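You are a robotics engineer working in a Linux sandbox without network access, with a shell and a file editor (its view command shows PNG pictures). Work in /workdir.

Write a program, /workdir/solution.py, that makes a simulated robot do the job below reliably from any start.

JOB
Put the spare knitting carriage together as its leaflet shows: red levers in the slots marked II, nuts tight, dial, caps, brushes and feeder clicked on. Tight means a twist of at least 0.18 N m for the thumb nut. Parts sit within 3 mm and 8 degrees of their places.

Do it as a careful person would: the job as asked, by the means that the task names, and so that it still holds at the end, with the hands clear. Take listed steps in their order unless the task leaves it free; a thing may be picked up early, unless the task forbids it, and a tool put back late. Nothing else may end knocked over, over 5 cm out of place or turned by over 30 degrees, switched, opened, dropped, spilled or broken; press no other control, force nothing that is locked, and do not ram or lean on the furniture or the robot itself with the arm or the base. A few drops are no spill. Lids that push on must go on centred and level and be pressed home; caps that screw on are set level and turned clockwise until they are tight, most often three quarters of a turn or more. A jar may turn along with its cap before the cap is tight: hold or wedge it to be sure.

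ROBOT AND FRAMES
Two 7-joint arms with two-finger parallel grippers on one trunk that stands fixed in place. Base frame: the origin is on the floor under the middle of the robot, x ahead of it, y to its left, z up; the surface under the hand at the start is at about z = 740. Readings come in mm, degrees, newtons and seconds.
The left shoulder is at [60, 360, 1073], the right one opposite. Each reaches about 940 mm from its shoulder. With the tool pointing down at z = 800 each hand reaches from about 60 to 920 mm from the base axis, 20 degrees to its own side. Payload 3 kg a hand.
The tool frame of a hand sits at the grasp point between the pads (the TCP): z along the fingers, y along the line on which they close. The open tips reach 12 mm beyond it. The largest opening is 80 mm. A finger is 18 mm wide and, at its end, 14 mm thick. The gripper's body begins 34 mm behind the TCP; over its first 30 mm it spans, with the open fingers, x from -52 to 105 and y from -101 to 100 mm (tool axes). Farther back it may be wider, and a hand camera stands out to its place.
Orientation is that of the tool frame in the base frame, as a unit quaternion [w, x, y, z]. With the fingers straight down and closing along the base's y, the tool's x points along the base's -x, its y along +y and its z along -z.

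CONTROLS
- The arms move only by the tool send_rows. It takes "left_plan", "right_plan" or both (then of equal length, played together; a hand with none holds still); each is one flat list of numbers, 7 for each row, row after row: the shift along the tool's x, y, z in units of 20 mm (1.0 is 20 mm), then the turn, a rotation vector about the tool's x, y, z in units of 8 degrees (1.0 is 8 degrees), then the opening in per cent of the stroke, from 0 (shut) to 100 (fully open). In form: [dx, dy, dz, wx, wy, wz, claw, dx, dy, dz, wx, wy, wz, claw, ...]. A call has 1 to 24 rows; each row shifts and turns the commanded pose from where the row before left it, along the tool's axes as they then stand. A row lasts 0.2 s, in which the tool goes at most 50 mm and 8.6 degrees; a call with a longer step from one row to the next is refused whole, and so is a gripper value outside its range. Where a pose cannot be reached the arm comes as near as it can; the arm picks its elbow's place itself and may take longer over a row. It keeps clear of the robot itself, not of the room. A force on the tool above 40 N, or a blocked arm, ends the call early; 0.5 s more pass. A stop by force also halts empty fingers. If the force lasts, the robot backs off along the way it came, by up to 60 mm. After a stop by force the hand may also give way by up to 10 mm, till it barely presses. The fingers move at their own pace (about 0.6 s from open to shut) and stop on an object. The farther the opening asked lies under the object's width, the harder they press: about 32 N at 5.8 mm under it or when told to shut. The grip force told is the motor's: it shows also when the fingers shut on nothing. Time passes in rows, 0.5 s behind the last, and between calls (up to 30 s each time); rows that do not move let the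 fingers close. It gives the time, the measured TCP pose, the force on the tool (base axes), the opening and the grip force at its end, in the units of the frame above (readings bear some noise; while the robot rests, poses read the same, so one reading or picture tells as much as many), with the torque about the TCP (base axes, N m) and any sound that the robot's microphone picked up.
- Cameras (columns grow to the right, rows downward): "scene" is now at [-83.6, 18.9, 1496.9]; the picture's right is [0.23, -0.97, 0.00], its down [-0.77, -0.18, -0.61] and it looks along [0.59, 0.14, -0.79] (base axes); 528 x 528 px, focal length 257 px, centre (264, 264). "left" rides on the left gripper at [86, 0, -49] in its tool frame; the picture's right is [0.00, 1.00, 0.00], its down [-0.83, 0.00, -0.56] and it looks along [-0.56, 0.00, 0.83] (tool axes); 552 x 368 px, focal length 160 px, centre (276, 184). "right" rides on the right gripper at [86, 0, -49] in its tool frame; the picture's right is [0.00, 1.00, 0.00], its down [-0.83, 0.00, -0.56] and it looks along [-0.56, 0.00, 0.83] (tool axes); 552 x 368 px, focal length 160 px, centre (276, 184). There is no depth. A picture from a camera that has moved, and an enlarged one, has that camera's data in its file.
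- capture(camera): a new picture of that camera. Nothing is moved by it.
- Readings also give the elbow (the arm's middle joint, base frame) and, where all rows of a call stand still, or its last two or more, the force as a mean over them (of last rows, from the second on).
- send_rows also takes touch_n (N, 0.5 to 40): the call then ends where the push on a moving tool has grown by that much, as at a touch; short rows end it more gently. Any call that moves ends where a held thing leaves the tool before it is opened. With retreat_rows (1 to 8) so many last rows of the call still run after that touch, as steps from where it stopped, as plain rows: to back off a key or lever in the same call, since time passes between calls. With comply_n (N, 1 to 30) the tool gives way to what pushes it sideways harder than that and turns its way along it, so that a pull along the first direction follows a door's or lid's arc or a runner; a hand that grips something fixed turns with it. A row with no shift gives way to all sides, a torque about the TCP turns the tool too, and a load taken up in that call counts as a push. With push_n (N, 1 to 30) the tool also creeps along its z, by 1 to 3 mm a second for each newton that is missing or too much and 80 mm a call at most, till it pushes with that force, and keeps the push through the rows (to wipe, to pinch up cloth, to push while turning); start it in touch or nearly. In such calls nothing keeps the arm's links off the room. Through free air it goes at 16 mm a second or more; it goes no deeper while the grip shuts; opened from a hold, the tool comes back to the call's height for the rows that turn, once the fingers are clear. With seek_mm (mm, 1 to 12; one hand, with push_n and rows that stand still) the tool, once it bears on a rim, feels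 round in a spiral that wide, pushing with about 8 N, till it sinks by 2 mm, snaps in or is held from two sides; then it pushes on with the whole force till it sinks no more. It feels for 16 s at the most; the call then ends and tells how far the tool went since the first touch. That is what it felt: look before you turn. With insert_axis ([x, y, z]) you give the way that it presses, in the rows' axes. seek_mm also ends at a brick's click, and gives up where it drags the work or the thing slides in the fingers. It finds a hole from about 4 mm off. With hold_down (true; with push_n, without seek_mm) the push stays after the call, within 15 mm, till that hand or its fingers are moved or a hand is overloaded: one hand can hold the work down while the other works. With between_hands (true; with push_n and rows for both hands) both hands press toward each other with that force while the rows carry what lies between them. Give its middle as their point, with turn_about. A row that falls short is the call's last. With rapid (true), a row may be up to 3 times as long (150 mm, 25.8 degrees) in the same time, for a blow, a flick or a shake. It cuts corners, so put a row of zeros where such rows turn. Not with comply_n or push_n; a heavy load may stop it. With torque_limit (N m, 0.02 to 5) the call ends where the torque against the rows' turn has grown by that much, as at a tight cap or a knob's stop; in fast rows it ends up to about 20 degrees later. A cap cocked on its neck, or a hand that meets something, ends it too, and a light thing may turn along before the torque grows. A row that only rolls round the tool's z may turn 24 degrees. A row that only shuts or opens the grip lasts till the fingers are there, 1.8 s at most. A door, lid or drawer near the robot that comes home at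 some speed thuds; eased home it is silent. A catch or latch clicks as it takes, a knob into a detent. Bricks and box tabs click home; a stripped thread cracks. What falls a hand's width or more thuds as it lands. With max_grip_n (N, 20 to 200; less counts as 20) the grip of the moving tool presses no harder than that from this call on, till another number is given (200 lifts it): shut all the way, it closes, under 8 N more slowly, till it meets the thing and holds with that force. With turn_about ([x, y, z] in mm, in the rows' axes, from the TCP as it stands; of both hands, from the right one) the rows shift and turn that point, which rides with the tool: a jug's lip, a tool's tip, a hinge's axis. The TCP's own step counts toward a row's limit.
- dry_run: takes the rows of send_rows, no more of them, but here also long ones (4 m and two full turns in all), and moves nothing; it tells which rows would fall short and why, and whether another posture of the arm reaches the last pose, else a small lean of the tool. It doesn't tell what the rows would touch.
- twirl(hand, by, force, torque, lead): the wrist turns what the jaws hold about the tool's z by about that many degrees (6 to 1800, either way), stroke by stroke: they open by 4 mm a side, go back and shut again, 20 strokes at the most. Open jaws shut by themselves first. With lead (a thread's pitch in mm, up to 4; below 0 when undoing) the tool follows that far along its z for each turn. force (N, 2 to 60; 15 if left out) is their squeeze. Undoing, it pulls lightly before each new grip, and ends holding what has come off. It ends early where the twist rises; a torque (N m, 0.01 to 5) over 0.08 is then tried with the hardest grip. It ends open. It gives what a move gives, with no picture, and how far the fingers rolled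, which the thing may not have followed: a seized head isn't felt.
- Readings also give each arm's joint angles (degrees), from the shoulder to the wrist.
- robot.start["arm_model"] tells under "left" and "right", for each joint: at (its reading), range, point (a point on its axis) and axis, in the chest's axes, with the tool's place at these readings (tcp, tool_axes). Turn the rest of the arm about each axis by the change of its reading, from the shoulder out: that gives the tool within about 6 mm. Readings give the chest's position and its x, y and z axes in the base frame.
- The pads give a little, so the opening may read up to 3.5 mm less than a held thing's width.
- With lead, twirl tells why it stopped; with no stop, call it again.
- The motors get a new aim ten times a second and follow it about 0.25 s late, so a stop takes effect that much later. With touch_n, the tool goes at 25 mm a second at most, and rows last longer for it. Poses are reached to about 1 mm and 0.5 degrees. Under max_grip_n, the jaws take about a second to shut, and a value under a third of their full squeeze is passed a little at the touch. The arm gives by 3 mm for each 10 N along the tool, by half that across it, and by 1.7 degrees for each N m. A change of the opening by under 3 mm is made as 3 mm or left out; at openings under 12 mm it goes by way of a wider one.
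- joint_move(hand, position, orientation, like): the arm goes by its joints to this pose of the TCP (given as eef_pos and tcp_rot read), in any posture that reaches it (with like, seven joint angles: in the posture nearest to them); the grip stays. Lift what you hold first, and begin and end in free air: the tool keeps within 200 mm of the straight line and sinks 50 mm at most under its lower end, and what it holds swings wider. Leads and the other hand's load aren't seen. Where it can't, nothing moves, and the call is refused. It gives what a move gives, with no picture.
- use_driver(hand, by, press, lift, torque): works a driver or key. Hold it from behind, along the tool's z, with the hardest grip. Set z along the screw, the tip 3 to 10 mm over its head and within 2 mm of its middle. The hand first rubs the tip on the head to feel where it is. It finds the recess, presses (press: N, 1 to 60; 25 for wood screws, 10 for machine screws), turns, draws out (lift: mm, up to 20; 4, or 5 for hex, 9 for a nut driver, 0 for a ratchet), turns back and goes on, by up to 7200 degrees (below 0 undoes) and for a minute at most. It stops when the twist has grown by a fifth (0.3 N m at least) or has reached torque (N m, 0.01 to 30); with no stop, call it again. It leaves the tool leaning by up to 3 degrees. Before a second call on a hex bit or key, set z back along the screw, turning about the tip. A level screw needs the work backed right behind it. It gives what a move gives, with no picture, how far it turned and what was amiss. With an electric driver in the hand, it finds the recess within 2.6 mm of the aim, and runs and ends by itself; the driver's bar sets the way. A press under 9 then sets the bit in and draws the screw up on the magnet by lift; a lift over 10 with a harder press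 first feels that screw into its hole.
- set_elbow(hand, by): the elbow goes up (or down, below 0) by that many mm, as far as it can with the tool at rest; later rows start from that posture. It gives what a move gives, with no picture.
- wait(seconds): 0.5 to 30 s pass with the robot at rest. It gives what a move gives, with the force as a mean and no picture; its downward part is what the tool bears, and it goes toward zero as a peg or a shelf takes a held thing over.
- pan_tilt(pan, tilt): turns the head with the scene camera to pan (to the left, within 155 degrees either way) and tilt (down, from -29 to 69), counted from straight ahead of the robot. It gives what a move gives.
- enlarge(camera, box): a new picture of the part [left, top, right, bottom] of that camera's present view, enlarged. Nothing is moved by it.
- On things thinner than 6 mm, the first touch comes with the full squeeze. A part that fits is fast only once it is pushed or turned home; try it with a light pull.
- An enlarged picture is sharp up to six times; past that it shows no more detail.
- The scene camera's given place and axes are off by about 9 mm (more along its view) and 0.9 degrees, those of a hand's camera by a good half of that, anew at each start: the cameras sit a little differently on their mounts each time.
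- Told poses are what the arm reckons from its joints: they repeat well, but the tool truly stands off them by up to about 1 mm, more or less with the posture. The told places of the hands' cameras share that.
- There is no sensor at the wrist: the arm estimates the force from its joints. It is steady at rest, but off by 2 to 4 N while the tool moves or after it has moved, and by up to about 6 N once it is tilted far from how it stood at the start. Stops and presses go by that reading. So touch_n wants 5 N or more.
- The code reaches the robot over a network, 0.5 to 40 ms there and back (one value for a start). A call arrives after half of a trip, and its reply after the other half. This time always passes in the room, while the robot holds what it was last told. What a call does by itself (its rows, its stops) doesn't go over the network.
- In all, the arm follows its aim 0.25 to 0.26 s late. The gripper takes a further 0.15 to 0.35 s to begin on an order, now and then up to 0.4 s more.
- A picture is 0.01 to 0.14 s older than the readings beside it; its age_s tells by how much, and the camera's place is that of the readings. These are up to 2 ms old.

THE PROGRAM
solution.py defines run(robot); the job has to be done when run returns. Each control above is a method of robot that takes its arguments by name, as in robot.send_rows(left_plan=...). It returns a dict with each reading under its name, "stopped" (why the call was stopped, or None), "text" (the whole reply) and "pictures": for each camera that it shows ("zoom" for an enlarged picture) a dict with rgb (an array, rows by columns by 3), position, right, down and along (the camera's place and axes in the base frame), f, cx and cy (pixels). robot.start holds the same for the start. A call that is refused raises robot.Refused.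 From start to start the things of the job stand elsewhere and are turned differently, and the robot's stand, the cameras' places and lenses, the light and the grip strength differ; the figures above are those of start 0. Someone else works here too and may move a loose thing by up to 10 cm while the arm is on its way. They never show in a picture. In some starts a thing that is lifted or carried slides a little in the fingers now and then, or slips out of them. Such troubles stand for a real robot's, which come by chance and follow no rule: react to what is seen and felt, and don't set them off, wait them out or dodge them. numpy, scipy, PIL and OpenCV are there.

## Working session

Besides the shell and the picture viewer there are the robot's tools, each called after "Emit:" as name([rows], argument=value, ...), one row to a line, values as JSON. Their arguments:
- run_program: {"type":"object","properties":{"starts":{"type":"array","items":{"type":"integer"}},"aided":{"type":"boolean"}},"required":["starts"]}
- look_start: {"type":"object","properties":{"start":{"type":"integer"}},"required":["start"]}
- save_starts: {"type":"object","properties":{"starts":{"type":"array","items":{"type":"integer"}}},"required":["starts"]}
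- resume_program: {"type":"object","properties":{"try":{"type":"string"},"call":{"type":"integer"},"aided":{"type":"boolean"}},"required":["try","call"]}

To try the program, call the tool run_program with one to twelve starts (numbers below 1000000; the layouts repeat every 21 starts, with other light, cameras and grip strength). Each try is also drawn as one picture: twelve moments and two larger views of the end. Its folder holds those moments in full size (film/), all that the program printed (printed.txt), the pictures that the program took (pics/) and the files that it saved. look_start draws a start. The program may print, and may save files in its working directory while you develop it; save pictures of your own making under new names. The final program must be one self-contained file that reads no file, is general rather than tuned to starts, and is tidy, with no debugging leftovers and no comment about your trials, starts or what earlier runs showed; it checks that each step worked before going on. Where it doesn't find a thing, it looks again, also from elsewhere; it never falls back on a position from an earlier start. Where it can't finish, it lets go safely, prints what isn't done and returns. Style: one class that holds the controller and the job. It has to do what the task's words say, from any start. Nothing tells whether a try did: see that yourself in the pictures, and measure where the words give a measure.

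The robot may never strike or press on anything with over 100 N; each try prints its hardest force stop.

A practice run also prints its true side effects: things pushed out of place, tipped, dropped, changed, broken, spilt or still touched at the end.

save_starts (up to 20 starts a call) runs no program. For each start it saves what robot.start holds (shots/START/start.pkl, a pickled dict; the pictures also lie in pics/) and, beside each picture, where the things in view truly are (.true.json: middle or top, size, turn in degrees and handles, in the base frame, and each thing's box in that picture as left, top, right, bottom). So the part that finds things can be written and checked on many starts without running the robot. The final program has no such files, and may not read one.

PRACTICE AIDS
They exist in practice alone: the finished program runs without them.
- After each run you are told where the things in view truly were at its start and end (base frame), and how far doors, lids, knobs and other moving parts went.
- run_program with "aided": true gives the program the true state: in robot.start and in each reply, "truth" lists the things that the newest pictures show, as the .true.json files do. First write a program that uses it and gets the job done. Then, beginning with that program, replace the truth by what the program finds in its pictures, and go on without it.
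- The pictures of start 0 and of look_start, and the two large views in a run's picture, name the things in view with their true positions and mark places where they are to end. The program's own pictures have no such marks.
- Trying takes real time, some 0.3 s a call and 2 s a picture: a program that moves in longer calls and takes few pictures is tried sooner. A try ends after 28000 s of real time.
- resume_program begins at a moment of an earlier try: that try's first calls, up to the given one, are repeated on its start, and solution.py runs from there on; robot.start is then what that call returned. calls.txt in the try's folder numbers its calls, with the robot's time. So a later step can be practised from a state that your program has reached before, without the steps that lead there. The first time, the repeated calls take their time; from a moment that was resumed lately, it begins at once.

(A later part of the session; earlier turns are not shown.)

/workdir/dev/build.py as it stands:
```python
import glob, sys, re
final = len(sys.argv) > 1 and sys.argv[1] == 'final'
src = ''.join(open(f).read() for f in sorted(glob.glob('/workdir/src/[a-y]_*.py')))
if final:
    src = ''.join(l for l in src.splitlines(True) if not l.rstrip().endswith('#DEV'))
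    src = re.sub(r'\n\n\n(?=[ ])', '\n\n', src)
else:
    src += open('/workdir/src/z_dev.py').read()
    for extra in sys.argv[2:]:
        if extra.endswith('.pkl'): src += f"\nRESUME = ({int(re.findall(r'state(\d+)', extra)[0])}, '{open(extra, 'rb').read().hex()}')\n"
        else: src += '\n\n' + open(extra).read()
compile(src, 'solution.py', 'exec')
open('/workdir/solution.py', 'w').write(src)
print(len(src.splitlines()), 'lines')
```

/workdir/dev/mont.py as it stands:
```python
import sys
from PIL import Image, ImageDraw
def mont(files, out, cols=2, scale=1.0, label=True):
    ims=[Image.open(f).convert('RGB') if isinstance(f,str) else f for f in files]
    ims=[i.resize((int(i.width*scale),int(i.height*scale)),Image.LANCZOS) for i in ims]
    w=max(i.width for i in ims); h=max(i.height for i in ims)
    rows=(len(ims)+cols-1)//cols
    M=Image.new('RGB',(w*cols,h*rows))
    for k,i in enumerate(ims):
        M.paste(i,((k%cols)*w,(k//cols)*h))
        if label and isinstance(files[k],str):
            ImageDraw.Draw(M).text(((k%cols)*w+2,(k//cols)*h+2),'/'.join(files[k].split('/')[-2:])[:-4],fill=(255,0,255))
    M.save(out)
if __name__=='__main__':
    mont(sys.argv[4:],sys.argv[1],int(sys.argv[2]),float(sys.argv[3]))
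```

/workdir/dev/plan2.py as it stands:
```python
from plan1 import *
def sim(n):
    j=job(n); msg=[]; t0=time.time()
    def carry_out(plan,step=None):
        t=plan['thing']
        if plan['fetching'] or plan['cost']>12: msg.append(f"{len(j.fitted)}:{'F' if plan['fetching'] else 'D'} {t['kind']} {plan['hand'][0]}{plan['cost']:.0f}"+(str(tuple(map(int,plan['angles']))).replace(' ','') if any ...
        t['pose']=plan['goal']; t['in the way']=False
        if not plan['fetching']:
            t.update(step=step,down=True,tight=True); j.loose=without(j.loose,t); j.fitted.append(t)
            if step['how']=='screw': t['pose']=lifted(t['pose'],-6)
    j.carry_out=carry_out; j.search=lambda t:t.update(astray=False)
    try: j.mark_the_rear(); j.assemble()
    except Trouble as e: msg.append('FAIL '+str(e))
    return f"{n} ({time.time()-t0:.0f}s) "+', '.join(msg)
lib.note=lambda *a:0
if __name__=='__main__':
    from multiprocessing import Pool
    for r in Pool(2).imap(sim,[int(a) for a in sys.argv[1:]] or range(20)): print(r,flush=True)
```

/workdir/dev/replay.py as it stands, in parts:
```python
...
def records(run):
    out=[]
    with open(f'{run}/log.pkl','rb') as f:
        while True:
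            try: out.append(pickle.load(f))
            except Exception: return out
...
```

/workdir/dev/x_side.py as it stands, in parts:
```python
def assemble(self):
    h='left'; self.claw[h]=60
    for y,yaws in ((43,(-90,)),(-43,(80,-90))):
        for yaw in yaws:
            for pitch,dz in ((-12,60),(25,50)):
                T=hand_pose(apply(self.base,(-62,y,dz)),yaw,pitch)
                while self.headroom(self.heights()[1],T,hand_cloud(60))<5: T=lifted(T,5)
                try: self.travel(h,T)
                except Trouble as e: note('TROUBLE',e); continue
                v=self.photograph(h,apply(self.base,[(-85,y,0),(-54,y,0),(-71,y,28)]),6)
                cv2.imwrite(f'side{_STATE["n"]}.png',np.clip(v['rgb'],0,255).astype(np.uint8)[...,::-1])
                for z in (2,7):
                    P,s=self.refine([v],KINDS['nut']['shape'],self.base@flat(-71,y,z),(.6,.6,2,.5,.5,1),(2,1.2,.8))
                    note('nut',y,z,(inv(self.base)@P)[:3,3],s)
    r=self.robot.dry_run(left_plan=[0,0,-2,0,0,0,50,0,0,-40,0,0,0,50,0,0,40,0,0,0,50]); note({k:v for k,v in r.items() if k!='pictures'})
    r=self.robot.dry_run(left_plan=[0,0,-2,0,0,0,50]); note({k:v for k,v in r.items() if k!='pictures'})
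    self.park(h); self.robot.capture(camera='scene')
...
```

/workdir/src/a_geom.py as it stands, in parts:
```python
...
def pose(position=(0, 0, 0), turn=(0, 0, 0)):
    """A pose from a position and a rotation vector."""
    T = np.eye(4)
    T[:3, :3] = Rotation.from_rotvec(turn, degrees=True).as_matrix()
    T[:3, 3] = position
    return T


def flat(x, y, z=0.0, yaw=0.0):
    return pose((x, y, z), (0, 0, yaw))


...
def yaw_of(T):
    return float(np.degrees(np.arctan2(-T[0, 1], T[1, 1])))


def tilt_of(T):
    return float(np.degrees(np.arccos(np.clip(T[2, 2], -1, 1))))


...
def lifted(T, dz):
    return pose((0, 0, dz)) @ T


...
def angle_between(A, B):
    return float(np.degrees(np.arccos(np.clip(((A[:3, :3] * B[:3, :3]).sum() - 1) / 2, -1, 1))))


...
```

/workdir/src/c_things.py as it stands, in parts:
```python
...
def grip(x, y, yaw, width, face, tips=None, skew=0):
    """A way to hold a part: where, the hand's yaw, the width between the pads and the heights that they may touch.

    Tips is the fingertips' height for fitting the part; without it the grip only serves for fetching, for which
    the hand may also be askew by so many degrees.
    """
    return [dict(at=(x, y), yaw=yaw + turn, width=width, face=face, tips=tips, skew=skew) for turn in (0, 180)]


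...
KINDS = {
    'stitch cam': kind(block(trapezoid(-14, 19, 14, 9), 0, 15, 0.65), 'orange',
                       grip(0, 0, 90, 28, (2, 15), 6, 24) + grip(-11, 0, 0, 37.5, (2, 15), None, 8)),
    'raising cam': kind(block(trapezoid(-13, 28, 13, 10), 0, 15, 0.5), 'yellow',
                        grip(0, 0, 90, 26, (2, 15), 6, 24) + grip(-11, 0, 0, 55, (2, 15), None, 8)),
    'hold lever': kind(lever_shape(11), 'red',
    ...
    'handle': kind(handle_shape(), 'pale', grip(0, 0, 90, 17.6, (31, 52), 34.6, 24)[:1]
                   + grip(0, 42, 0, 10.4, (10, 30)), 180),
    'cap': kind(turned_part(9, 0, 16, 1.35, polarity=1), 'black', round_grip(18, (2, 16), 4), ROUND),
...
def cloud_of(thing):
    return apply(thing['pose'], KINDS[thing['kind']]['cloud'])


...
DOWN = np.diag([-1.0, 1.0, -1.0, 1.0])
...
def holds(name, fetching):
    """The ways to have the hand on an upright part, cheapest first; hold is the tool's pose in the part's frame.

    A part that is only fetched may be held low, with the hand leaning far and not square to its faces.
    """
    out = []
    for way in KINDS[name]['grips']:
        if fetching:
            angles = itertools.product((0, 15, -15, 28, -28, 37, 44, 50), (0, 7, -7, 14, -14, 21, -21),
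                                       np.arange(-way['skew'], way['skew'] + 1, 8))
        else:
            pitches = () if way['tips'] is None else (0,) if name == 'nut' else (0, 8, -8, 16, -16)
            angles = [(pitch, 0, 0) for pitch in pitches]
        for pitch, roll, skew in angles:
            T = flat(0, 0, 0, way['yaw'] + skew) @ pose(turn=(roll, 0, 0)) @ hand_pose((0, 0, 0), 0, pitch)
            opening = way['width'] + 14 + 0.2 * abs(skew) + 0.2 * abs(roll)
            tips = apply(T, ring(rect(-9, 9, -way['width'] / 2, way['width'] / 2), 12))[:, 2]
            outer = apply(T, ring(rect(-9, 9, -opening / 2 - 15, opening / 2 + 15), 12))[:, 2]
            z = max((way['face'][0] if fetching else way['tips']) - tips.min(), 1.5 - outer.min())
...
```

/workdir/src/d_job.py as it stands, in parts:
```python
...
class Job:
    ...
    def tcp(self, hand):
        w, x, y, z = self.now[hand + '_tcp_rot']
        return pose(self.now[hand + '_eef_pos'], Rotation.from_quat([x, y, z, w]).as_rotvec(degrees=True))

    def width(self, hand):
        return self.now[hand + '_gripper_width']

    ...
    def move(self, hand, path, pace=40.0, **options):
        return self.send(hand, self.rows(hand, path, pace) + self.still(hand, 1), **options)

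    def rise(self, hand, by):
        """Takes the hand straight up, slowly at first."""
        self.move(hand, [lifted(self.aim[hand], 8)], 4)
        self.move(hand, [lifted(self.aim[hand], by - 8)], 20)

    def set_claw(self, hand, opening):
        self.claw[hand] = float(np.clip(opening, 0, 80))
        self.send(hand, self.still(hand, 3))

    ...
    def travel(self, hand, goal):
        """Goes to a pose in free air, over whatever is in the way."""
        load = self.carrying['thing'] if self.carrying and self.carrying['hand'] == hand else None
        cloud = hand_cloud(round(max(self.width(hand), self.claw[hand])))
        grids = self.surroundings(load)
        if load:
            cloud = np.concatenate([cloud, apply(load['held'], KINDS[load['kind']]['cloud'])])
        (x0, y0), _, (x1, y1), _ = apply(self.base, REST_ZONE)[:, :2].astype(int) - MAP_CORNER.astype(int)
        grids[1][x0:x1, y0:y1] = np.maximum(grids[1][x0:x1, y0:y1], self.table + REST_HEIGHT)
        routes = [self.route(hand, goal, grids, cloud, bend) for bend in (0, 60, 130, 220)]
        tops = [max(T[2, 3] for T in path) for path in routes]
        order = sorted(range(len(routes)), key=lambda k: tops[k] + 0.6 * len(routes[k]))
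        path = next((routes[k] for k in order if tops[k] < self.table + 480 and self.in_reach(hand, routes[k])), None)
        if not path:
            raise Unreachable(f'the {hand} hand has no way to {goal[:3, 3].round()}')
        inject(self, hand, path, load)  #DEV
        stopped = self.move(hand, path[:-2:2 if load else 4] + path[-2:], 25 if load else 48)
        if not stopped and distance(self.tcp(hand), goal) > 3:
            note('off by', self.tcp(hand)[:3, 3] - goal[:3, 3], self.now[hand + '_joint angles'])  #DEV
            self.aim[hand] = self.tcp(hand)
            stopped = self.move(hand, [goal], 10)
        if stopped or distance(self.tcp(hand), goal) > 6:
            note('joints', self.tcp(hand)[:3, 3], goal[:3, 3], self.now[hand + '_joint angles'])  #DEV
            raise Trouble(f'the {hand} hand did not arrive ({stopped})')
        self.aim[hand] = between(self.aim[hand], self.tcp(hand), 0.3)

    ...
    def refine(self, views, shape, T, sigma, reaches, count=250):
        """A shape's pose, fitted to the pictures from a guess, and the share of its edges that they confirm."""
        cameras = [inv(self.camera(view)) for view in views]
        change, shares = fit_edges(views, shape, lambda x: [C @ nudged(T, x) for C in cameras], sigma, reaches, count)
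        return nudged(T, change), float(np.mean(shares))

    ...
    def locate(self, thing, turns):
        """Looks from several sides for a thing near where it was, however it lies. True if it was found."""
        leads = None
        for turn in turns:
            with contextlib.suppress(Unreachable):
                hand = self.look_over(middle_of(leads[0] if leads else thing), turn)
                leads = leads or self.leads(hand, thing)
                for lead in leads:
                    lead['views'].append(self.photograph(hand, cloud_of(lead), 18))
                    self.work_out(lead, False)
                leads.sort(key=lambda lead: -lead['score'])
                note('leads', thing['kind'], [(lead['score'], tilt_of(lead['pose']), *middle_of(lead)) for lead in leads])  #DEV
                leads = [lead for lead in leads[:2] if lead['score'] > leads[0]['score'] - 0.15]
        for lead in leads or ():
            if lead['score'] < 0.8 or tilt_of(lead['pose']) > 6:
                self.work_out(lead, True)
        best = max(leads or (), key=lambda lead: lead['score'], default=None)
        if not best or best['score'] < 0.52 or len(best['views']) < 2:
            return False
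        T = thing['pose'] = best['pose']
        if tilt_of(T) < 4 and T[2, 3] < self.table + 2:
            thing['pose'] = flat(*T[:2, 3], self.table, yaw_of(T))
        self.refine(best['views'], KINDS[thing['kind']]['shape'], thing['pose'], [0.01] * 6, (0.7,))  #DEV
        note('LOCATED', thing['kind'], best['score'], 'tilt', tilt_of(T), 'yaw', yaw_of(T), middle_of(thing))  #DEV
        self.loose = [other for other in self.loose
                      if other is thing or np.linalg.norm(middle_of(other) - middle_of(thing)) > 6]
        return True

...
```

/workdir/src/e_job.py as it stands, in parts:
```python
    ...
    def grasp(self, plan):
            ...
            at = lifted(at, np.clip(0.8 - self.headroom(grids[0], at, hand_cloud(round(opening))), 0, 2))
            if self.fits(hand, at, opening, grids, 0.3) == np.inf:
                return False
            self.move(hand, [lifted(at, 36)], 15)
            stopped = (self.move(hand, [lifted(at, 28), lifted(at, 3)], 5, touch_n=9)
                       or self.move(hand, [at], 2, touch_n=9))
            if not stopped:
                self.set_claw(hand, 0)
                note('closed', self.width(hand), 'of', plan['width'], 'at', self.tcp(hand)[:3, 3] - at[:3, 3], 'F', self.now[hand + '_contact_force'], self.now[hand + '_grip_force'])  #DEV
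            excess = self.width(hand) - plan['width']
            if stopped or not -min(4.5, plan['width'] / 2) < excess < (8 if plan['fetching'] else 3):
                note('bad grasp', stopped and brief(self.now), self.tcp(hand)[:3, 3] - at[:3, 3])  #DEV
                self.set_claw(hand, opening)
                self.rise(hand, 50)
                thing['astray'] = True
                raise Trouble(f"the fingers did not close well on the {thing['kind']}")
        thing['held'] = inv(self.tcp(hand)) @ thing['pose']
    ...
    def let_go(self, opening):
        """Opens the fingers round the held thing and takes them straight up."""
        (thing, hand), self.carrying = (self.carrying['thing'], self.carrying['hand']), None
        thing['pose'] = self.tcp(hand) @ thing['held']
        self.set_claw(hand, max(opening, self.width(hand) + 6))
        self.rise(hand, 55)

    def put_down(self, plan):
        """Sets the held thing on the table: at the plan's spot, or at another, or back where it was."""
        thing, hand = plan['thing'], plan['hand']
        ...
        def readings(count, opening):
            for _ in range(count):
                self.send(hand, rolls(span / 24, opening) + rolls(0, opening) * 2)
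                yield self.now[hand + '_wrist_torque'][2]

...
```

```bash
cd /workdir && cut -c1-170 runs/023_start0/notes.txt | grep -v "sight\|closed\|held" | head -90
```

```text
 27   35s red -9 0.22
 27   35s red 6 0.11
 45   60s base [639.88 149.42 762.26] 0.11 leaflet [171.67 1.28 -21.99] -1.22
 45   60s stock 20 stitch cam(775,-196) stitch cam(683,-239) dial(841,-309) raising cam(419,252) ring(485,-65) cap(462,-231) nut(558,-127) slip lever(346,-200) nut(396,84
 45   60s MOVE 0 stitch cam fit right cost 7.06 [0 0 0] from [774.61 -196.33 740.16] to [633.81 185.40 762.25] tilts 0.00 0.02
 57  109s slide 0.10 [0.01 -0.06 0.01] [-0.06 0.12 -0.09] scores [2.00 2.00 2.00 2.00] width 27.00
 58  109s carriage [-0.21 1.31 0.46] -0.07 share 0.92
 60  113s down [-0.39 -0.14 -0.31] F [0.40 0.40 3.50] w 27.00  
 64  118s seated [0.30 0.35] -0.39 share 0.81
 64  118s MOVE 1 stitch cam fit right cost 3.92 [0 0 0] from [682.54 -238.56 740.22] to [633.65 114.71 762.27] tilts 0.00 0.02
 77  138s slide 0.40 [0.13 -0.01 -0.12] [-0.14 -0.58 -0.19] scores [1.92 1.92 1.92 1.91] width 27.30
 78  138s carriage [-0.01 -0.25 0.39] -0.06 share 0.84
 80  142s down [-0.65 0.26 -0.30] F [-1.10 -0.50 3.70] w 27.30  
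 84  146s seated [-0.28 -0.20] 0.23 share 0.92
 84  146s MOVE 2 raising cam fit left cost 9.33 [0 0 0] from [418.51 252.40 740.09] to [693.65 150.45 762.28] tilts 0.00 0.02
 97  167s slide 0.34 [0.15 -0.12 -0.08] [-0.39 -0.21 0.02] scores [1.98 1.98 1.95 1.99] width 25.10
 98  167s carriage [0.21 -1.14 0.20] 0.10 share 0.85
100  171s down [-0.12 -0.34 -0.19] F [0.20 0.80 1.90] w 25.10 touch 
104  175s seated [0.30 0.43] -0.03 share 0.97
104  175s MOVE 3 hold lever fit left cost 0.70 [0 0 0] from [388.10 176.68 740.26] to [630.73 237.22 762.24] tilts 0.02 0.02
115  189s slide 0.75 [0.16 0.08 0.06] [0.10 -1.13 0.13] scores [1.88 1.75 1.88 1.91] width 10.20
116  189s carriage [0.27 0.39 0.41] 0.10 share 0.68
118  193s down [-0.05 0.06 0.31] F [-2.20 1.60 5.20] w 10.20  
122  198s seated [0.39 0.29] 0.05 share 0.88
122  198s MOVE 4 hold lever fit right cost 2.24 [0 0 0] from [585.16 -263.84 740.20] to [631.57 61.61 762.28] tilts 0.01 0.02
135  219s slide 0.10 [-0.02 0.06 -0.01] [0.06 0.09 0.18] scores [1.79 1.77 1.73 1.70] width 10.20
136  219s carriage [-0.76 0.74 0.51] -0.32 share 0.77
138  223s down [-0.08 0.33 1.95] F [-1.20 -2.40 6.60] w 10.20  
142  226s slide 1.80 [-0.09 0.02 1.71] [-0.15 0.13 0.14] scores [1.60 1.84 1.87 1.86] width 10.20
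143  226s carriage [0.04 -0.11 0.41] -0.05 share 0.74
145  230s down [-0.01 -0.06 0.05] F [-0.90 -0.70 4.90] w 10.20  
145  230s down [-0.01 -0.06 0.05] F [-0.90 -0.70 4.90] w 10.20  
149  234s seated [0.14 0.29] -0.16 share 0.83
149  234s MOVE 5 slip lever fit left cost 0.85 [0 0 0] from [346.31 -199.51 740.11] to [700.40 238.02 762.26] tilts 0.01 0.02
163  260s slide 0.37 [0.20 0.12 -0.23] [0.02 -0.05 0.38] scores [1.85 1.81 1.82 1.82] width 13.30
164  260s carriage [-0.29 -0.64 -0.12] 0.26 share 0.66
166  264s down [0.05 -0.21 0.02] F [-1.20 -0.90 4.10] w 13.30  
170  268s seated [-0.14 -0.28] -1.28 share 0.99
170  268s MOVE 6 slip lever fit left cost 1.63 [0 0 0] from [484.64 131.37 740.12] to [700.35 61.38 762.31] tilts 0.01 0.02
181  282s slide 0.23 [-0.06 -0.04 0.07] [0.10 0.29 0.37] scores [1.83 1.84 1.85 1.71] width 13.30
182  282s carriage [-0.50 0.03 -0.00] 0.06 share 0.81
184  286s down [-0.18 0.15 0.12] F [-1.10 1.20 3.30] w 13.30  
188  290s seated [-0.05 0.57] 0.24 share 0.82
188  290s MOVE 7 cover fit left cost 3.11 [0 0 0] from [666.91 481.93 740.59] to [639.64 149.26 762.26] tilts 0.04 0.02
201  313s slide 1.37 [0.73 -0.03 0.16] [-0.02 -0.34 0.37] scores [1.13 1.17 1.17 0.94] width 47.70
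202  313s carriage [0.18 -0.31 0.16] 0.00 share 1.00
204  319s down [-0.12 -0.54 0.86] F [-1.60 1.40 3.40] w 47.70  
208  323s seated [0.68 -0.55] -0.10 share 0.77
208  323s MOVE 8 tripper fit left cost 3.01 [0 0 0] from [651.21 -133.49 740.18] to [709.16 148.79 786.29] tilts 0.01 0.03
219  340s slide 0.23 [0.15 -0.03 -0.12] [0.15 -0.09 0.05] scores [1.72 1.58 1.60 1.72] width 17.10
220  340s carriage [-0.38 -0.63 -0.12] -0.06 share 0.72
222  344s down [-0.65 -0.41 -0.14] F [-1.10 0.50 3.80] w 17.10  
226  348s seated [0.35 -0.65] -0.02 share 0.94
226  348s MOVE 9 ring fit left cost 1.01 [0 0 0] from [485.35 -64.82 740.03] to [639.43 148.40 786.26] tilts 0.01 0.02
237  365s slide 0.14 [0.06 -0.03 -0.07] [-0.04 0.09 0.10] scores [1.76 1.76 1.72 1.75] width 50.80
238  365s carriage [0.43 0.71 0.49] -0.00 share 0.82
240  370s down [0.19 -0.15 0.21] F [-1.00 1.10 5.10] w 50.80  
244  375s seated [0.18 -0.12] 0.01 share 0.94
244  375s MOVE 10 dial fit right cost 6.23 [0 0 0] from [841.48 -309.12 740.35] to [639.86 149.11 794.26] tilts 0.01 0.02
258  397s slide 0.14 [-0.01 -0.01 0.03] [-0.18 0.02 -0.22] scores [1.58 1.59 1.58 1.59] width 43.10
259  397s carriage [0.77 1.17 0.62] -0.14 share 0.89
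261  402s down [-0.37 0.01 1.51] F [-1.20 -4.00 5.90] w 43.10  
262  404s down [0.33 0.41 -0.59] F [-8.30 -9.90 24.60] w 43.10  heard: snap
266  409s seated [1.02 1.24] 0.44 share 0.94
266  409s MOVE 11 handle fit left cost 4.53 [0 0 0] from [840.02 476.74 740.44] to [676.63 150.24 786.27] tilts 0.03 0.02
280  431s slide 0.18 [0.01 -0.00 0.03] [0.00 0.10 0.00] scores [1.33 1.33 1.31 1.33] width 15.80
281  431s carriage [-0.05 -0.46 0.30] 0.15 share 0.83
283  437s down [0.34 -0.29 0.86] F [-0.40 1.50 4.90] w 15.80  
287  441s seated [0.44 -0.33] -0.19 share 0.92
287  441s MOVE 12 cap fit left cost 0.42 [0 0 0] from [462.06 -231.29 740.04] to [676.47 217.78 794.26] tilts 0.01 0.02
299  462s slide 0.27 [-0.13 -0.04 -0.19] [-0.18 -0.06 0.03] scores [1.89 1.90 1.90 1.89] width 16.70
300  462s carriage [-0.08 0.16 0.80] 0.12 share 0.69
302  467s down [0.36 0.01 1.29] F [-1.70 3.70 8.40] w 16.70  
303  470s down [-0.24 0.01 0.09] F [-5.30 2.90 3.50] w 16.70 touch heard: snap
307  474s seated [0.29 -0.12] 0.01 share 0.99
307  474s MOVE 13 cap fit left cost 0.22 [0 0 0] from [394.09 -91.89 740.04] to [676.88 81.94 794.29] tilts 0.01 0.02
318  490s slide 0.26 [0.08 0.01 0.05] [0.21 -0.97 0.05] scores [1.92 1.92 1.93 1.92] width 16.70
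319  490s carriage [-0.32 -0.38 0.54] -0.20 share 0.74
321  495s down [0.04 0.59 1.96] F [1.00 1.80 3.00] w 16.70 touch 
322  497s down [-0.46 0.59 0.76] F [0.40 2.50 2.40] w 16.70 touch heard: snap
326  501s seated [-0.30 0.29] -0.04 share 0.95
326  501s MOVE 14 sinker plate fit left cost 4.05 [0 0 0] from [361.50 442.47 739.30] to [569.56 149.55 762.24] tilts 4.06 0.02
338  519s slide 0.71 [-0.15 0.01 0.05] [0.06 -0.01 0.30] scores [1.24 1.17 1.14 1.12] width 7.40
339  519s carriage [-0.30 0.68 0.91] 0.15 share 0.92
341  524s down [0.04 0.28 0.73] F [-1.70 2.60 3.90] w 7.40  
342  526s pushed [-3.60 1.40 -0.50]
346  530s seated [1.20 -0.13] 0.06 share 0.74
346  530s MOVE 15 nut fit left cost 0.84 [0 0 0] from [558.50 -127.07 740.27] to [569.38 107.23 770.25] tilts 0.00 0.02
357  546s slide 0.12 [0.07 -0.02 -0.05] [0.14 0.05 -0.04] scores [1.58 1.58 1.58 1.59] width 25.10
358  546s carriage [0.33 -0.30 0.29] -0.09 share 0.62
```

```bash
cd /workdir && cat > dev/calls.py <<'EOF'
"""python3 dev/calls.py RUN FROM TO: the calls of a run with their readings."""
import sys; from replay import *
run,a,b=sys.argv[1],int(sys.argv[2]),int(sys.argv[3])
for k,(n,args,r) in enumerate(records(run)):
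    if a<=k<=b:
        if isinstance(r,str): print(k,n,'REFUSED',r); continue
        h='left' if 'left_plan' in args or args.get('hand')=='left' or args.get('camera')=='left' else 'right'
        o={x:y for x,y in args.items() if 'plan' not in x}
        if n=='dry_run' or h+'_eef_pos' not in r: print(k,n,o,r['text'][:60].replace('\n',' ') if n=='dry_run' else ''); continue
        print(k,n,h,len(args.get(h+'_plan',[]))//7,o,f"t{r['t']:.0f}",np.array(r[h+'_eef_pos']),'F',np.array(r[h+'_contact_force']),'w',r[h+'_gripper_width'],'J',np.array(r[h+'_joint angles']).round().astype(int) if 'j' in sys.argv else '',(r['stopped'] or '')[:70],r.get('heard') or '')
EOF
python3 dev/calls.py runs/023_start16 287 294 j; python3 dev/calls.py runs/023_start16 310 317 j; python3 dev/calls.py runs/023_start2 320 328; ls runs/023_start2/pics | sed -n '1,3p'; python3 dev/mont.py /tmp/m.png 3 1 runs/023_start16/f289.jpg runs/023_start16/f312.jpg runs/023_start16/f334.jpg runs/023_start2/f321.jpg runs/023_start2/f363.jpg runs/023_start2/f282.jpg
```

```text
287 dry_run {} every row is in reach
288 send_rows left 13 {} t456 [840.1 568.6 820.3] F [-0.2  1.1 -1.6] w 25.7 J [-26  63  14  62   0  46 -77]  
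289 enlarge {'camera': 'left', 'box': [197, 116, 417, 263]} 
290 send_rows left 3 {} t458 [836.1 570.2 803.8] F [-1.   2.2  2.3] w 25.7 J [-26  64  14  63   0  44 -78]  
291 send_rows left 9 {'touch_n': 9} t459 [836.7 571.1 803.6] F [ 0.1  2.2 -0.4] w 25.7 J [-26  64  14  64   0  43 -78] stopped in row 3 (left hand): the force on the tool changed by as much 
292 send_rows left 3 {} t460 [836.1 570.9 803.5] F [0.  2.  0.5] w 25.7 J [-26  64  14  64   0  43 -78]  
293 send_rows left 4 {} t461 [836.5 570.8 811. ] F [-0.2  2.6 -2.1] w 25.7 J [-26  63  14  64   0  44 -78]  
294 send_rows left 4 {} t462 [836.7 570.5 853.5] F [-0.7  2.5 -2.6] w 25.7 J [-26  58  15  65   0  46 -77]  
310 send_rows left 24 {} t497 [830.6 575.3 840.5] F [-1.   2.5 -2.6] w 24.2 J [-25  62   5  59  37  57  45]  
311 send_rows left 8 {} t499 [834.6 573.3 819.7] F [-0.7  3.5 -2.2] w 24.2 J [-26  66   6  57  46  58  74]  
312 enlarge {'camera': 'left', 'box': [137, 181, 326, 306]} 
313 send_rows left 3 {} t501 [836.3 573.9 807.4] F [-3.7  0.8  6.6] w 23.9 J [-26  68   6  55  47  58  74]  
314 send_rows left 9 {'touch_n': 9} t502 [837.1 574.7 807.5] F [-1.   2.6  1.2] w 24.2 J [-26  69   6  55  47  58  73] stopped in row 3 (left hand): the force on the tool changed by as much 
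315 send_rows left 3 {} t503 [835.8 574.  807.5] F [-0.8  3.2  1.5] w 24.5 J [-26  68   6  55  47  58  74]  
316 send_rows left 4 {} t504 [835.4 573.7 814.6] F [-1.2  3.4 -1.1] w 24.2 J [-26  67   6  56  46  58  74]  
317 send_rows left 4 {} t506 [835.6 573.3 856.5] F [-0.9  3.1 -3.2] w 24.2 J [-26  62   5  59  46  60  76]  
320 send_rows right 16 {} t579 [ 616.7 -136.8  811.7] F [1.3 1.1 0. ] w 26.4 J   
321 enlarge {'camera': 'right', 'box': [196, 123, 321, 206]} 
322 send_rows right 3 {} t580 [ 618.9 -135.6  793.1] F [1.7 1.2 0.1] w 26.4 J   
323 send_rows right 9 {'touch_n': 9} t583 [ 619.  -136.3  759.9] F [ 1.5  0.2 -0.7] w 26.4 J   
324 send_rows right 3 {'touch_n': 9} t584 [ 619.1 -136.   757.9] F [ 1.9  0.7 -0.5] w 26.4 J   
325 send_rows right 3 {} t586 [ 619.1 -136.1  757.8] F [ 1.8  0.8 -0.4] w 0.0 J   
326 send_rows right 3 {} t587 [ 619.1 -136.1  757.8] F [ 1.9  0.8 -0.3] w 25.9 J   
327 send_rows right 4 {} t589 [ 618.6 -136.1  765.5] F [ 1.1 -0.3 -1.2] w 25.9 J   
328 send_rows right 4 {} t590 [ 618.1 -136.4  807.7] F [ 0.6  0.8 -2.5] w 25.9 J   
000_left.json
000_left.png
000_right.json
```

View /tmp/m.png

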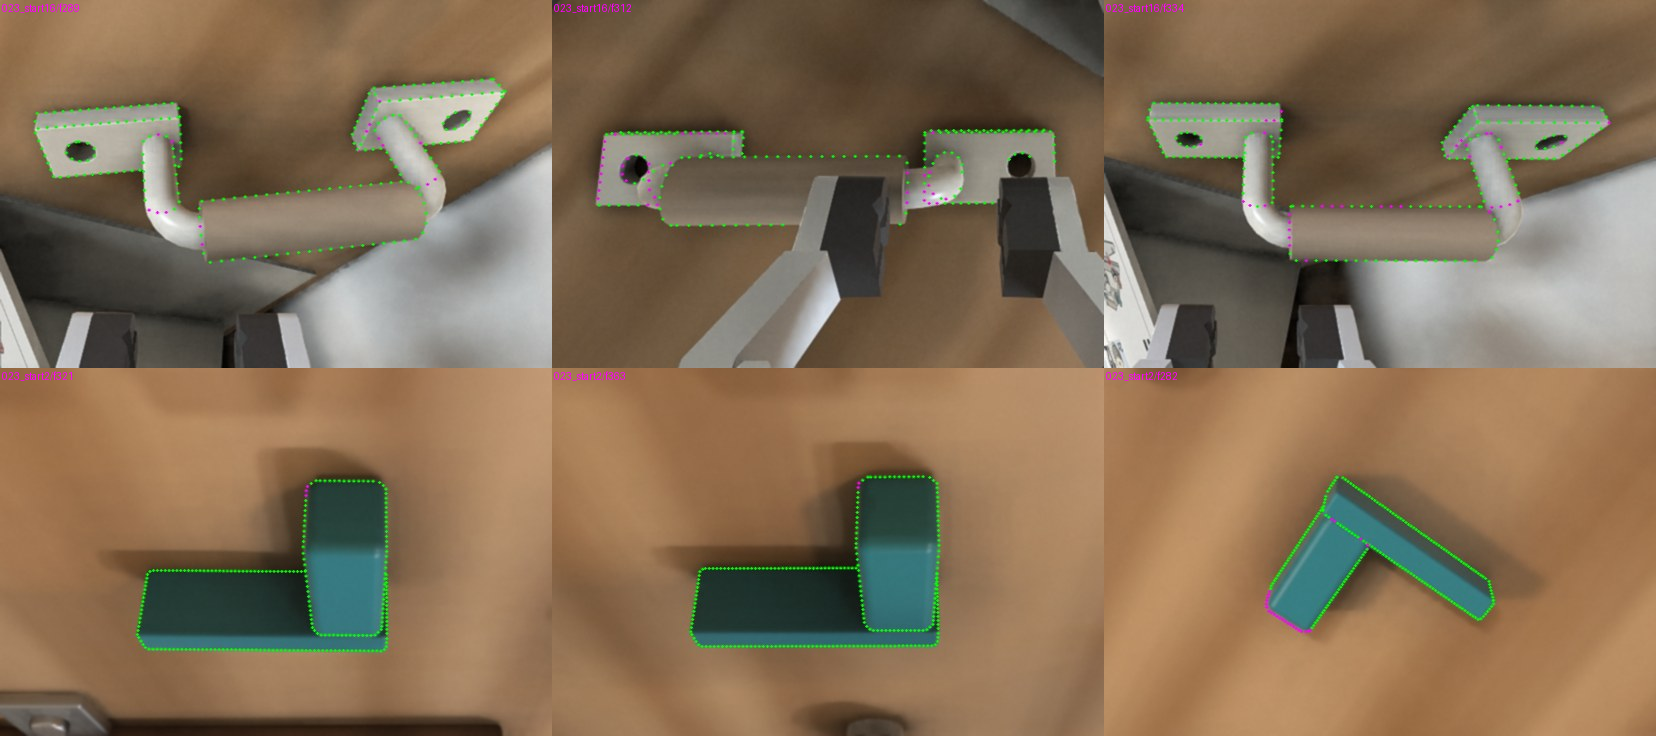

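```bash
cd /workdir && python3 - <<'EOF'
p='/workdir/src/c_things.py'; s=open(p).read()
s=s.replace("""                   + grip(0, 42, 0, 10.4, (10, 30)), 180),""","""                   + grip(0, 42, 0, 10.4, (10, 30), None, None), 180),""")
s=s.replace("""    the hand may also be askew by so many degrees.
""","""    the hand may also be askew by so many degrees. Without either, it only serves for a part that has fallen over.
""")
s=s.replace("""    for way in KINDS[name]['grips']:
        if fetching:
""","""    for way in KINDS[name]['grips']:
        if way['skew'] is None:
            continue
        if fetching:
""")
open(p,'w').write(s)
p='/workdir/src/d_job.py'; s=open(p).read()
old=s[s.index("        T = thing['pose'] = best['pose']\n"):s.index("        self.refine(best['views'], KINDS")]
s=s.replace(old,'''        T = thing['pose'] = best['pose']
        gap = cloud_of(thing)[:, 2].min() - self.table
        if gap < 2:
            thing['pose'] = flat(*T[:2, 3], self.table, yaw_of(T)) if tilt_of(T) < 4 else lifted(T, -gap)
''')
open(p,'w').write(s)
p='/workdir/src/e_job.py'; s=open(p).read()
s=s.replace('''        """Opens the fingers round the held thing and takes them straight up."""''','''        """Opens the fingers round the held thing and takes them away from it."""''')
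s=s.replace('''        self.set_claw(hand, max(opening, self.width(hand) + 6))
        self.rise(hand, 55)
''','''        self.set_claw(hand, max(opening, self.width(hand) + 6))
        if angle_between(thing['held'], DOWN @ flat(0, 0, 0, yaw_of(DOWN @ thing['held']))) > 55:
            pass
        self.rise(hand, 55)
''')
s=s.replace('''        if angle_between(thing['held'], DOWN @ flat(0, 0, 0, yaw_of(DOWN @ thing['held']))) > 55:
            pass
''','''        if tilt_of(DOWN @ self.aim[hand]) > 25:
            self.move(hand, [self.aim[hand] @ pose((0, 0, -22))], 5)
''')
open(p,'w').write(s)
EOF
ls runs/023_start0/*.pkl runs/023_start10/*.pkl | tail -30 | tr '\n' ' '; tail -1 runs/023_start*/notes.txt; cd dev; python3 plan2.py 16 2 3 4 6 9 14 19
```

```text
runs/023_start0/state170.pkl runs/023_start0/state188.pkl runs/023_start0/state208.pkl runs/023_start0/state226.pkl runs/023_start0/state244.pkl runs/023_start0/state266.pkl runs/023_start0/state287.pkl runs/023_start0/state307.pkl runs/023_start0/state326.pkl runs/023_start0/state346.pkl runs/023_start0/state364.pkl runs/023_start10/log.pkl runs/023_start10/state045.pkl runs/023_start10/state065.pkl runs/023_start10/state086.pkl runs/023_start10/state104.pkl runs/023_start10/state125.pkl runs/023_start10/state145.pkl runs/023_start10/state164.pkl runs/023_start10/state178.pkl runs/023_start10/state199.pkl runs/023_start10/state219.pkl runs/023_start10/state243.pkl runs/023_start10/state262.pkl runs/023_start10/state283.pkl runs/023_start10/state304.pkl runs/023_start10/state323.pkl runs/023_start10/state344.pkl runs/023_start10/state366.pkl runs/023_start10/state392.pkl 16 (5s) 4:F hold lever r43(44,0,-8), 8:F tripper l27(0,0,-8), 11:F handle l48(-15,-21,24), 13:D cap r17(-16,0,0), 16:F nut r25(-28,0,0), 18:D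 brush r23(-16,0,0)
2 (6s) 3:F hold lever l30(28,0,8), 4:F hold lever r34(37,0,8), 8:D tripper r23(-16,0,0), 11:F handle l35(-28,21,0), 13:F cap l28
3 (3s) 8:D tripper r22(16,0,0), 10:F dial r29(-28,0,0), 11:F handle l30(-15,0,-24)
4 (5s) 0:F nut l25, 3:F hold lever r21(-15,0,0), 4:F hold lever l28, 5:F slip lever r16, 10:F dial r38(-28,-7,0), 11:F handle l26(0,21,0)
6 (4s) 8:D tripper l23(16,0,0), 11:F handle l25(0,21,0), 17:F feeder r64(44,-14,0)
9 (5s) 1:D stitch cam l16(-8,0,0), 6:F slip lever r38(28,0,24), 11:F handle l33(28,14,0)
14 (5s) 2:D raising cam l12, 8:F tripper r16, 11:F handle l46(-15,-21,16), 12:F cap r16, 19:D brush r17(-16,0,0)
19 (4s) 2:F raising cam r17, 3:F hold lever r16, 8:F tripper r16, 11:F handle l43(-28,14,-24), 16:F nut r28(-28,0,0), 17:D feeder r21(-16,0,0)tail: option used in invalid context -- 1
```

```bash
cd /workdir && python3 dev/build.py
```

```text
1976 lines
```

Emit:
run_program(starts=[4,16,19,6])

```text
start 4: the program ran to its end; ended at 1229 s after 606 calls; force stops 2, the hardest at 47 N; side effects: none; picture: runs/024_start4/film.png
truly, at the start (base frame, mm): raising cam middle [419.0, 127.0, 747.0], turned -114.0 degrees; stitch cam middle [748.0, -204.0, 747.0], turned 124.0 degrees; stitch cam middle [497.0, -133.0, 747.0], turned 25.0 degrees; loose hold lever middle [758.0, 119.0, 756.0], turned 117.0 degrees; loose slip lever middle [687.0, -182.0, 756.0], turned -99.0 degrees; loose hold lever middle [856.0, -244.0, 756.0], turned 35.0 degrees; loose slip lever middle [811.0, -313.0, 756.0], turned -110.0 degrees; carriage cover middle [687.0, 481.0, 759.0], turned -107.0 degrees; dial ring middle [483.0, -20.0, 744.0], turned -144.0 degrees; loose carriage handle middle [877.0,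 497.0, 766.0], turned -107.0 degrees; counter tripper middle [608.0, -63.0, 749.0], turned -165.0 degrees; sinker plate middle [368.0, 350.0, 749.0], turned 90.0 degrees; numbered dial middle [887.0, -117.0, 748.0], turned -11.0 degrees; handle cap middle [583.0, -12.0, 748.0], turned 37.0 degrees; handle cap middle [486.0, 62.0, 748.0], turned -45.0 degrees; thumb nut middle [755.0, 195.0, 750.0], turned 139.0 degrees
truly, at the end (base frame, mm): raising cam middle [693.0, 151.0, 769.0], turned -90.0 degrees; stitch cam middle [632.0, 185.0, 769.0], turned -90.0 degrees; stitch cam middle [632.0, 114.0, 769.0], turned -90.0 degrees; loose hold lever middle [630.0, 63.0, 778.0], turned -89.0 degrees; loose slip lever middle [713.0, 25.0, 771.0], turned -71.0 degrees; loose hold lever middle [629.0, 235.0, 769.0], turned -91.0 degrees; loose slip lever middle [688.0, 211.0, 768.0], turned -117.0 degrees; carriage cover middle [373.0, 120.0, 759.0], turned -72.0 degrees; dial ring middle [483.0, -20.0, 744.0], turned -144.0 degrees; loose carriage handle middle [877.0, 497.0, 766.0], turned -107.0 degrees; counter tripper middle [608.0, -63.0, 749.0], turned -165.0 degrees; sinker plate middle [368.0, 350.0, 749.0], turned 90.0 degrees; numbered dial middle [887.0, -117.0, 748.0], turned -11.0 degrees; handle cap middle [583.0, -12.0, 748.0], turned 37.0 degrees; handle cap middle [486.0, 62.0, 748.0], turned -45.0 degrees; thumb nut middle [691.0, 324.0, 750.0], turned -154.0 degrees
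 71  136s TROUBLE fit a stitch cam - the fingers did not close well on the stitch cam
272  454s TROUBLE fit a cover - the left hand did not arrive (stopped in row 17 (left hand): the force on the tool passed its limit at 46 N (the readings are from after the stop); the commanded pose is now the measured one)
288  481s TROUBLE fit a cover - the left hand did not arrive (stopped in row 15 (left hand): the force on the tool passed its limit at 47 N (the readings are from after the stop); the commanded pose is now the measured one)
326  570s TROUBLE fit a cover - the cover did not go into its place
365  658s TROUBLE fit a cover - the cover did not go into its place
406  737s TROUBLE fit a cover - the cover did not go into its place
444  809s TROUBLE fit a cover - the cover did not go into its place
479  872s TROUBLE fit a cover - the cover sits badly in the fingers
518  990s TROUBLE fit a cover - the cover did not go into its place
556 1092s TROUBLE fit a cover - the cover did not go into its place
597 1209s TROUBLE fit a cover - the cover did not go into its place
Giving up: the cover did not go into its place.
Not done: fit a cover, fit a tripper, fit a ring, fit a dial, fit a handle, fit a cap, fit a cap, fit a sinker plate, fit a nut, run a nut down, fit a nut, run a nut down, tighten a nut, tighten a nut, fit a feeder, fit a brush, fit a brush.

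start 16: the program ran to its end; ended at 838 s after 465 calls; force stops 0; side effects: none; picture: runs/024_start16/film.png
truly, at the start (base frame, mm): raising cam middle [405.0, 294.0, 747.0], turned -157.0 degrees; stitch cam middle [343.0, -29.0, 747.0], turned -89.0 degrees; stitch cam middle [461.0, 11.0, 747.0], turned 121.0 degrees; loose hold lever middle [871.0, 7.0, 756.0], turned -54.0 degrees; loose slip lever middle [470.0, 237.0, 756.0], turned -34.0 degrees; loose hold lever middle [554.0, -55.0, 756.0], turned -77.0 degrees; loose slip lever middle [497.0, 86.0, 756.0], turned 27.0 degrees; carriage cover middle [608.0, 557.0, 759.0], turned -59.0 degrees; dial ring middle [703.0, -27.0, 744.0], turned 20.0 degrees; loose carriage handle middle [872.0, 593.0, 766.0], turned 34.0 degrees; counter tripper middle [767.0, 50.0, 749.0], turned -150.0 degrees; sinker plate middle [395.0, 533.0, 754.0], turned 119.0 degrees; numbered dial middle [643.0, -139.0, 748.0], turned 70.0 degrees; handle cap middle [498.0, -55.0, 748.0], turned -113.0 degrees; handle cap middle [800.0, -32.0, 748.0], turned 49.0 degrees; thumb nut middle [864.0, -133.0, 750.0], turned 135.0 degrees
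truly, at the end (base frame, mm): raising cam middle [693.0, 251.0, 769.0], turned -90.0 degrees; stitch cam middle [634.0, 215.0, 769.0], turned -90.0 degrees; loose hold lever middle [631.0, 163.0, 778.0], turned -90.0 degrees; loose slip lever middle [700.0, 338.0, 778.0], turned 91.0 degrees; loose hold lever middle [646.0, 339.0, 778.0], turned 90.0 degrees; loose slip lever middle [699.0, 163.0, 778.0], turned -90.0 degrees; carriage cover middle [663.0, 251.0, 781.0], turned -90.0 degrees; dial ring middle [639.0, 250.0, 790.0], turned 82.0 degrees; loose carriage handle middle [872.0, 593.0, 766.0], turned 34.0 degrees; counter tripper middle [716.0, 252.0, 795.0], turned -90.0 degrees; sinker plate middle [395.0, 533.0, 754.0], turned 119.0 degrees; numbered dial middle [640.0, 251.0, 803.0], turned 144.0 degrees; handle cap middle [498.0, -55.0, 748.0], turned -113.0 degrees; handle cap middle [800.0, -32.0, 748.0], turned 49.0 degrees; thumb nut middle [864.0, -133.0, 750.0], turned 135.0 degrees; brush wheel middle [692.0, -267.0, 749.0], turned -72.0 degrees
 57  116s DROPPED the stitch cam slipped out of the fingers [619.40 272.50 826.10]
337  561s TROUBLE fit a handle - the fingers cannot get at the handle
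351  589s TROUBLE fit a handle - the fingers cannot get at the handle
365  620s TROUBLE fit a handle - the fingers cannot get at the handle
379  650s TROUBLE fit a handle - the fingers cannot get at the handle
393  681s TROUBLE fit a handle - the fingers cannot get at the handle
407  711s TROUBLE fit a handle - the fingers cannot get at the handle
421  741s TROUBLE fit a handle - the fingers cannot get at the handle
435  772s TROUBLE fit a handle - the fingers cannot get at the handle
449  802s TROUBLE fit a handle - the fingers cannot get at the handle
463  831s TROUBLE fit a handle - the fingers cannot get at the handle
Giving up: the fingers cannot get at the handle.
Not done: find the handle, fit a handle, fit a cap, fit a cap, fit a sinker plate, fit a nut, run a nut down, fit a nut, run a nut down, tighten a nut, tighten a nut, fit a feeder, fit a brush, fit a brush.

start 19: the program ran to its end; ended at 83 s after 59 calls; force stops 0; side effects: none; picture: runs/024_start19/film.png
truly, at the start (base frame, mm): raising cam middle [761.0, -137.0, 747.0], turned -169.0 degrees; stitch cam middle [708.0, -296.0, 747.0], turned -9.0 degrees; stitch cam middle [446.0, -68.0, 747.0], turned 85.0 degrees; loose hold lever middle [830.0, -100.0, 756.0], turned -124.0 degrees; loose slip lever middle [653.0, -106.0, 756.0], turned 163.0 degrees; loose hold lever middle [791.0, -203.0, 756.0], turned -26.0 degrees; loose slip lever middle [601.0, -155.0, 756.0], turned 161.0 degrees; carriage cover middle [735.0, 493.0, 759.0], turned -83.0 degrees; dial ring middle [694.0, -205.0, 744.0], turned 28.0 degrees; loose carriage handle middle [926.0, 454.0, 766.0], turned 169.0 degrees; counter tripper middle [626.0, -256.0, 749.0], turned 152.0 degrees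; sinker plate middle [460.0, 244.0, 747.0], turned 14.0 degrees; numbered dial middle [527.0, -188.0, 748.0], turned -90.0 degrees; handle cap middle [718.0, -77.0, 748.0], turned -8.0 degrees; handle cap middle [512.0, 66.0, 748.0], turned -35.0 degrees; thumb nut middle [901.0, -190.0, 750.0], turned -52.0 degrees
truly, at the end (base frame, mm): raising cam middle [761.0, -137.0, 747.0], turned -169.0 degrees; stitch cam middle [708.0, -296.0, 747.0], turned -9.0 degrees; stitch cam middle [446.0, -68.0, 747.0], turned 85.0 degrees; loose hold lever middle [830.0, -100.0, 756.0], turned -124.0 degrees; loose slip lever middle [653.0, -106.0, 756.0], turned 163.0 degrees; loose hold lever middle [791.0, -203.0, 756.0], turned -26.0 degrees; loose slip lever middle [601.0, -155.0, 756.0], turned 161.0 degrees; carriage cover middle [735.0, 493.0, 759.0], turned -83.0 degrees; dial ring middle [694.0, -205.0, 744.0], turned 28.0 degrees; loose carriage handle middle [926.0, 454.0, 766.0], turned 169.0 degrees; counter tripper middle [626.0, -256.0, 749.0], turned 152.0 degrees; sinker plate middle [460.0, 244.0, 747.0], turned 14.0 degrees; numbered dial middle [527.0, -188.0, 748.0], turned -90.0 degrees; handle cap middle [718.0, -77.0, 748.0], turned -8.0 degrees; handle cap middle [512.0, 66.0, 748.0], turned -35.0 degrees; thumb nut middle [901.0, -190.0, 750.0], turned -52.0 degrees
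Giving up: the right camera did not get a good view of the base.
Not done: fit a stitch cam, fit a stitch cam, fit a raising cam, fit a hold lever, fit a hold lever, fit a slip lever, fit a slip lever, fit a cover, fit a tripper, fit a ring, fit a dial, fit a handle, fit a cap, fit a cap, fit a sinker plate, fit a nut, run a nut down, fit a nut, run a nut down, tighten a nut, tighten a nut, fit a feeder, fit a brush, fit a brush.

start 6: the program ran to its end; ended at 1490 s after 785 calls; force stops 0; side effects: none; picture: runs/024_start6/film.png
truly, at the start (base frame, mm): raising cam middle [423.0, 174.0, 747.0], turned -57.0 degrees; stitch cam middle [487.0, 36.0, 747.0], turned -65.0 degrees; stitch cam middle [472.0, -42.0, 747.0], turned 141.0 degrees; loose hold lever middle [619.0, -133.0, 756.0], turned -160.0 degrees; loose slip lever middle [545.0, -36.0, 756.0], turned 69.0 degrees; loose hold lever middle [442.0, 107.0, 756.0], turned -164.0 degrees; loose slip lever middle [563.0, 80.0, 756.0], turned -165.0 degrees; carriage cover middle [682.0, 557.0, 759.0], turned -72.0 degrees; dial ring middle [650.0, 27.0, 744.0], turned -75.0 degrees; loose carriage handle middle [841.0, 644.0, 766.0], turned -65.0 degrees; counter tripper middle [690.0, -179.0, 749.0], turned 76.0 degrees; sinker plate middle [423.0, 369.0, 747.0], turned 75.0 degrees; numbered dial middle [322.0, 31.0, 748.0], turned 59.0 degrees; handle cap middle [744.0, 0.0, 748.0], turned 106.0 degrees; handle cap middle [567.0, -158.0, 748.0], turned -20.0 degrees; thumb nut middle [624.0, -182.0, 750.0], turned -161.0 degrees
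truly, at the end (base frame, mm): raising cam middle [692.0, 249.0, 769.0], turned -90.0 degrees; stitch cam middle [632.0, 285.0, 769.0], turned -90.0 degrees; stitch cam middle [632.0, 213.0, 769.0], turned -90.0 degrees; loose hold lever middle [630.0, 162.0, 778.0], turned -90.0 degrees; loose slip lever middle [699.0, 337.0, 778.0], turned 90.0 degrees; loose hold lever middle [629.0, 337.0, 778.0], turned 90.0 degrees; loose slip lever middle [698.0, 161.0, 778.0], turned -90.0 degrees; carriage cover middle [663.0, 249.0, 781.0], turned -90.0 degrees; dial ring middle [638.0, 249.0, 790.0], turned -15.0 degrees; loose carriage handle middle [674.0, 249.0, 812.0], turned 90.0 degrees; counter tripper middle [715.0, 248.0, 795.0], turned -90.0 degrees; sinker plate middle [555.0, 249.0, 769.0], turned -90.0 degrees; numbered dial middle [638.0, 249.0, 803.0], turned 134.0 degrees; handle cap middle [674.0, 181.0, 802.0], turned 138.0 degrees; handle cap middle [674.0, 317.0, 802.0], turned 11.0 degrees; thumb nut middle [567.0, 292.0, 774.0], turned -140.0 degrees
276  425s DROPPED the handle slipped out of the fingers [674.80 255.10 875.00]
The carriage is put together.
```

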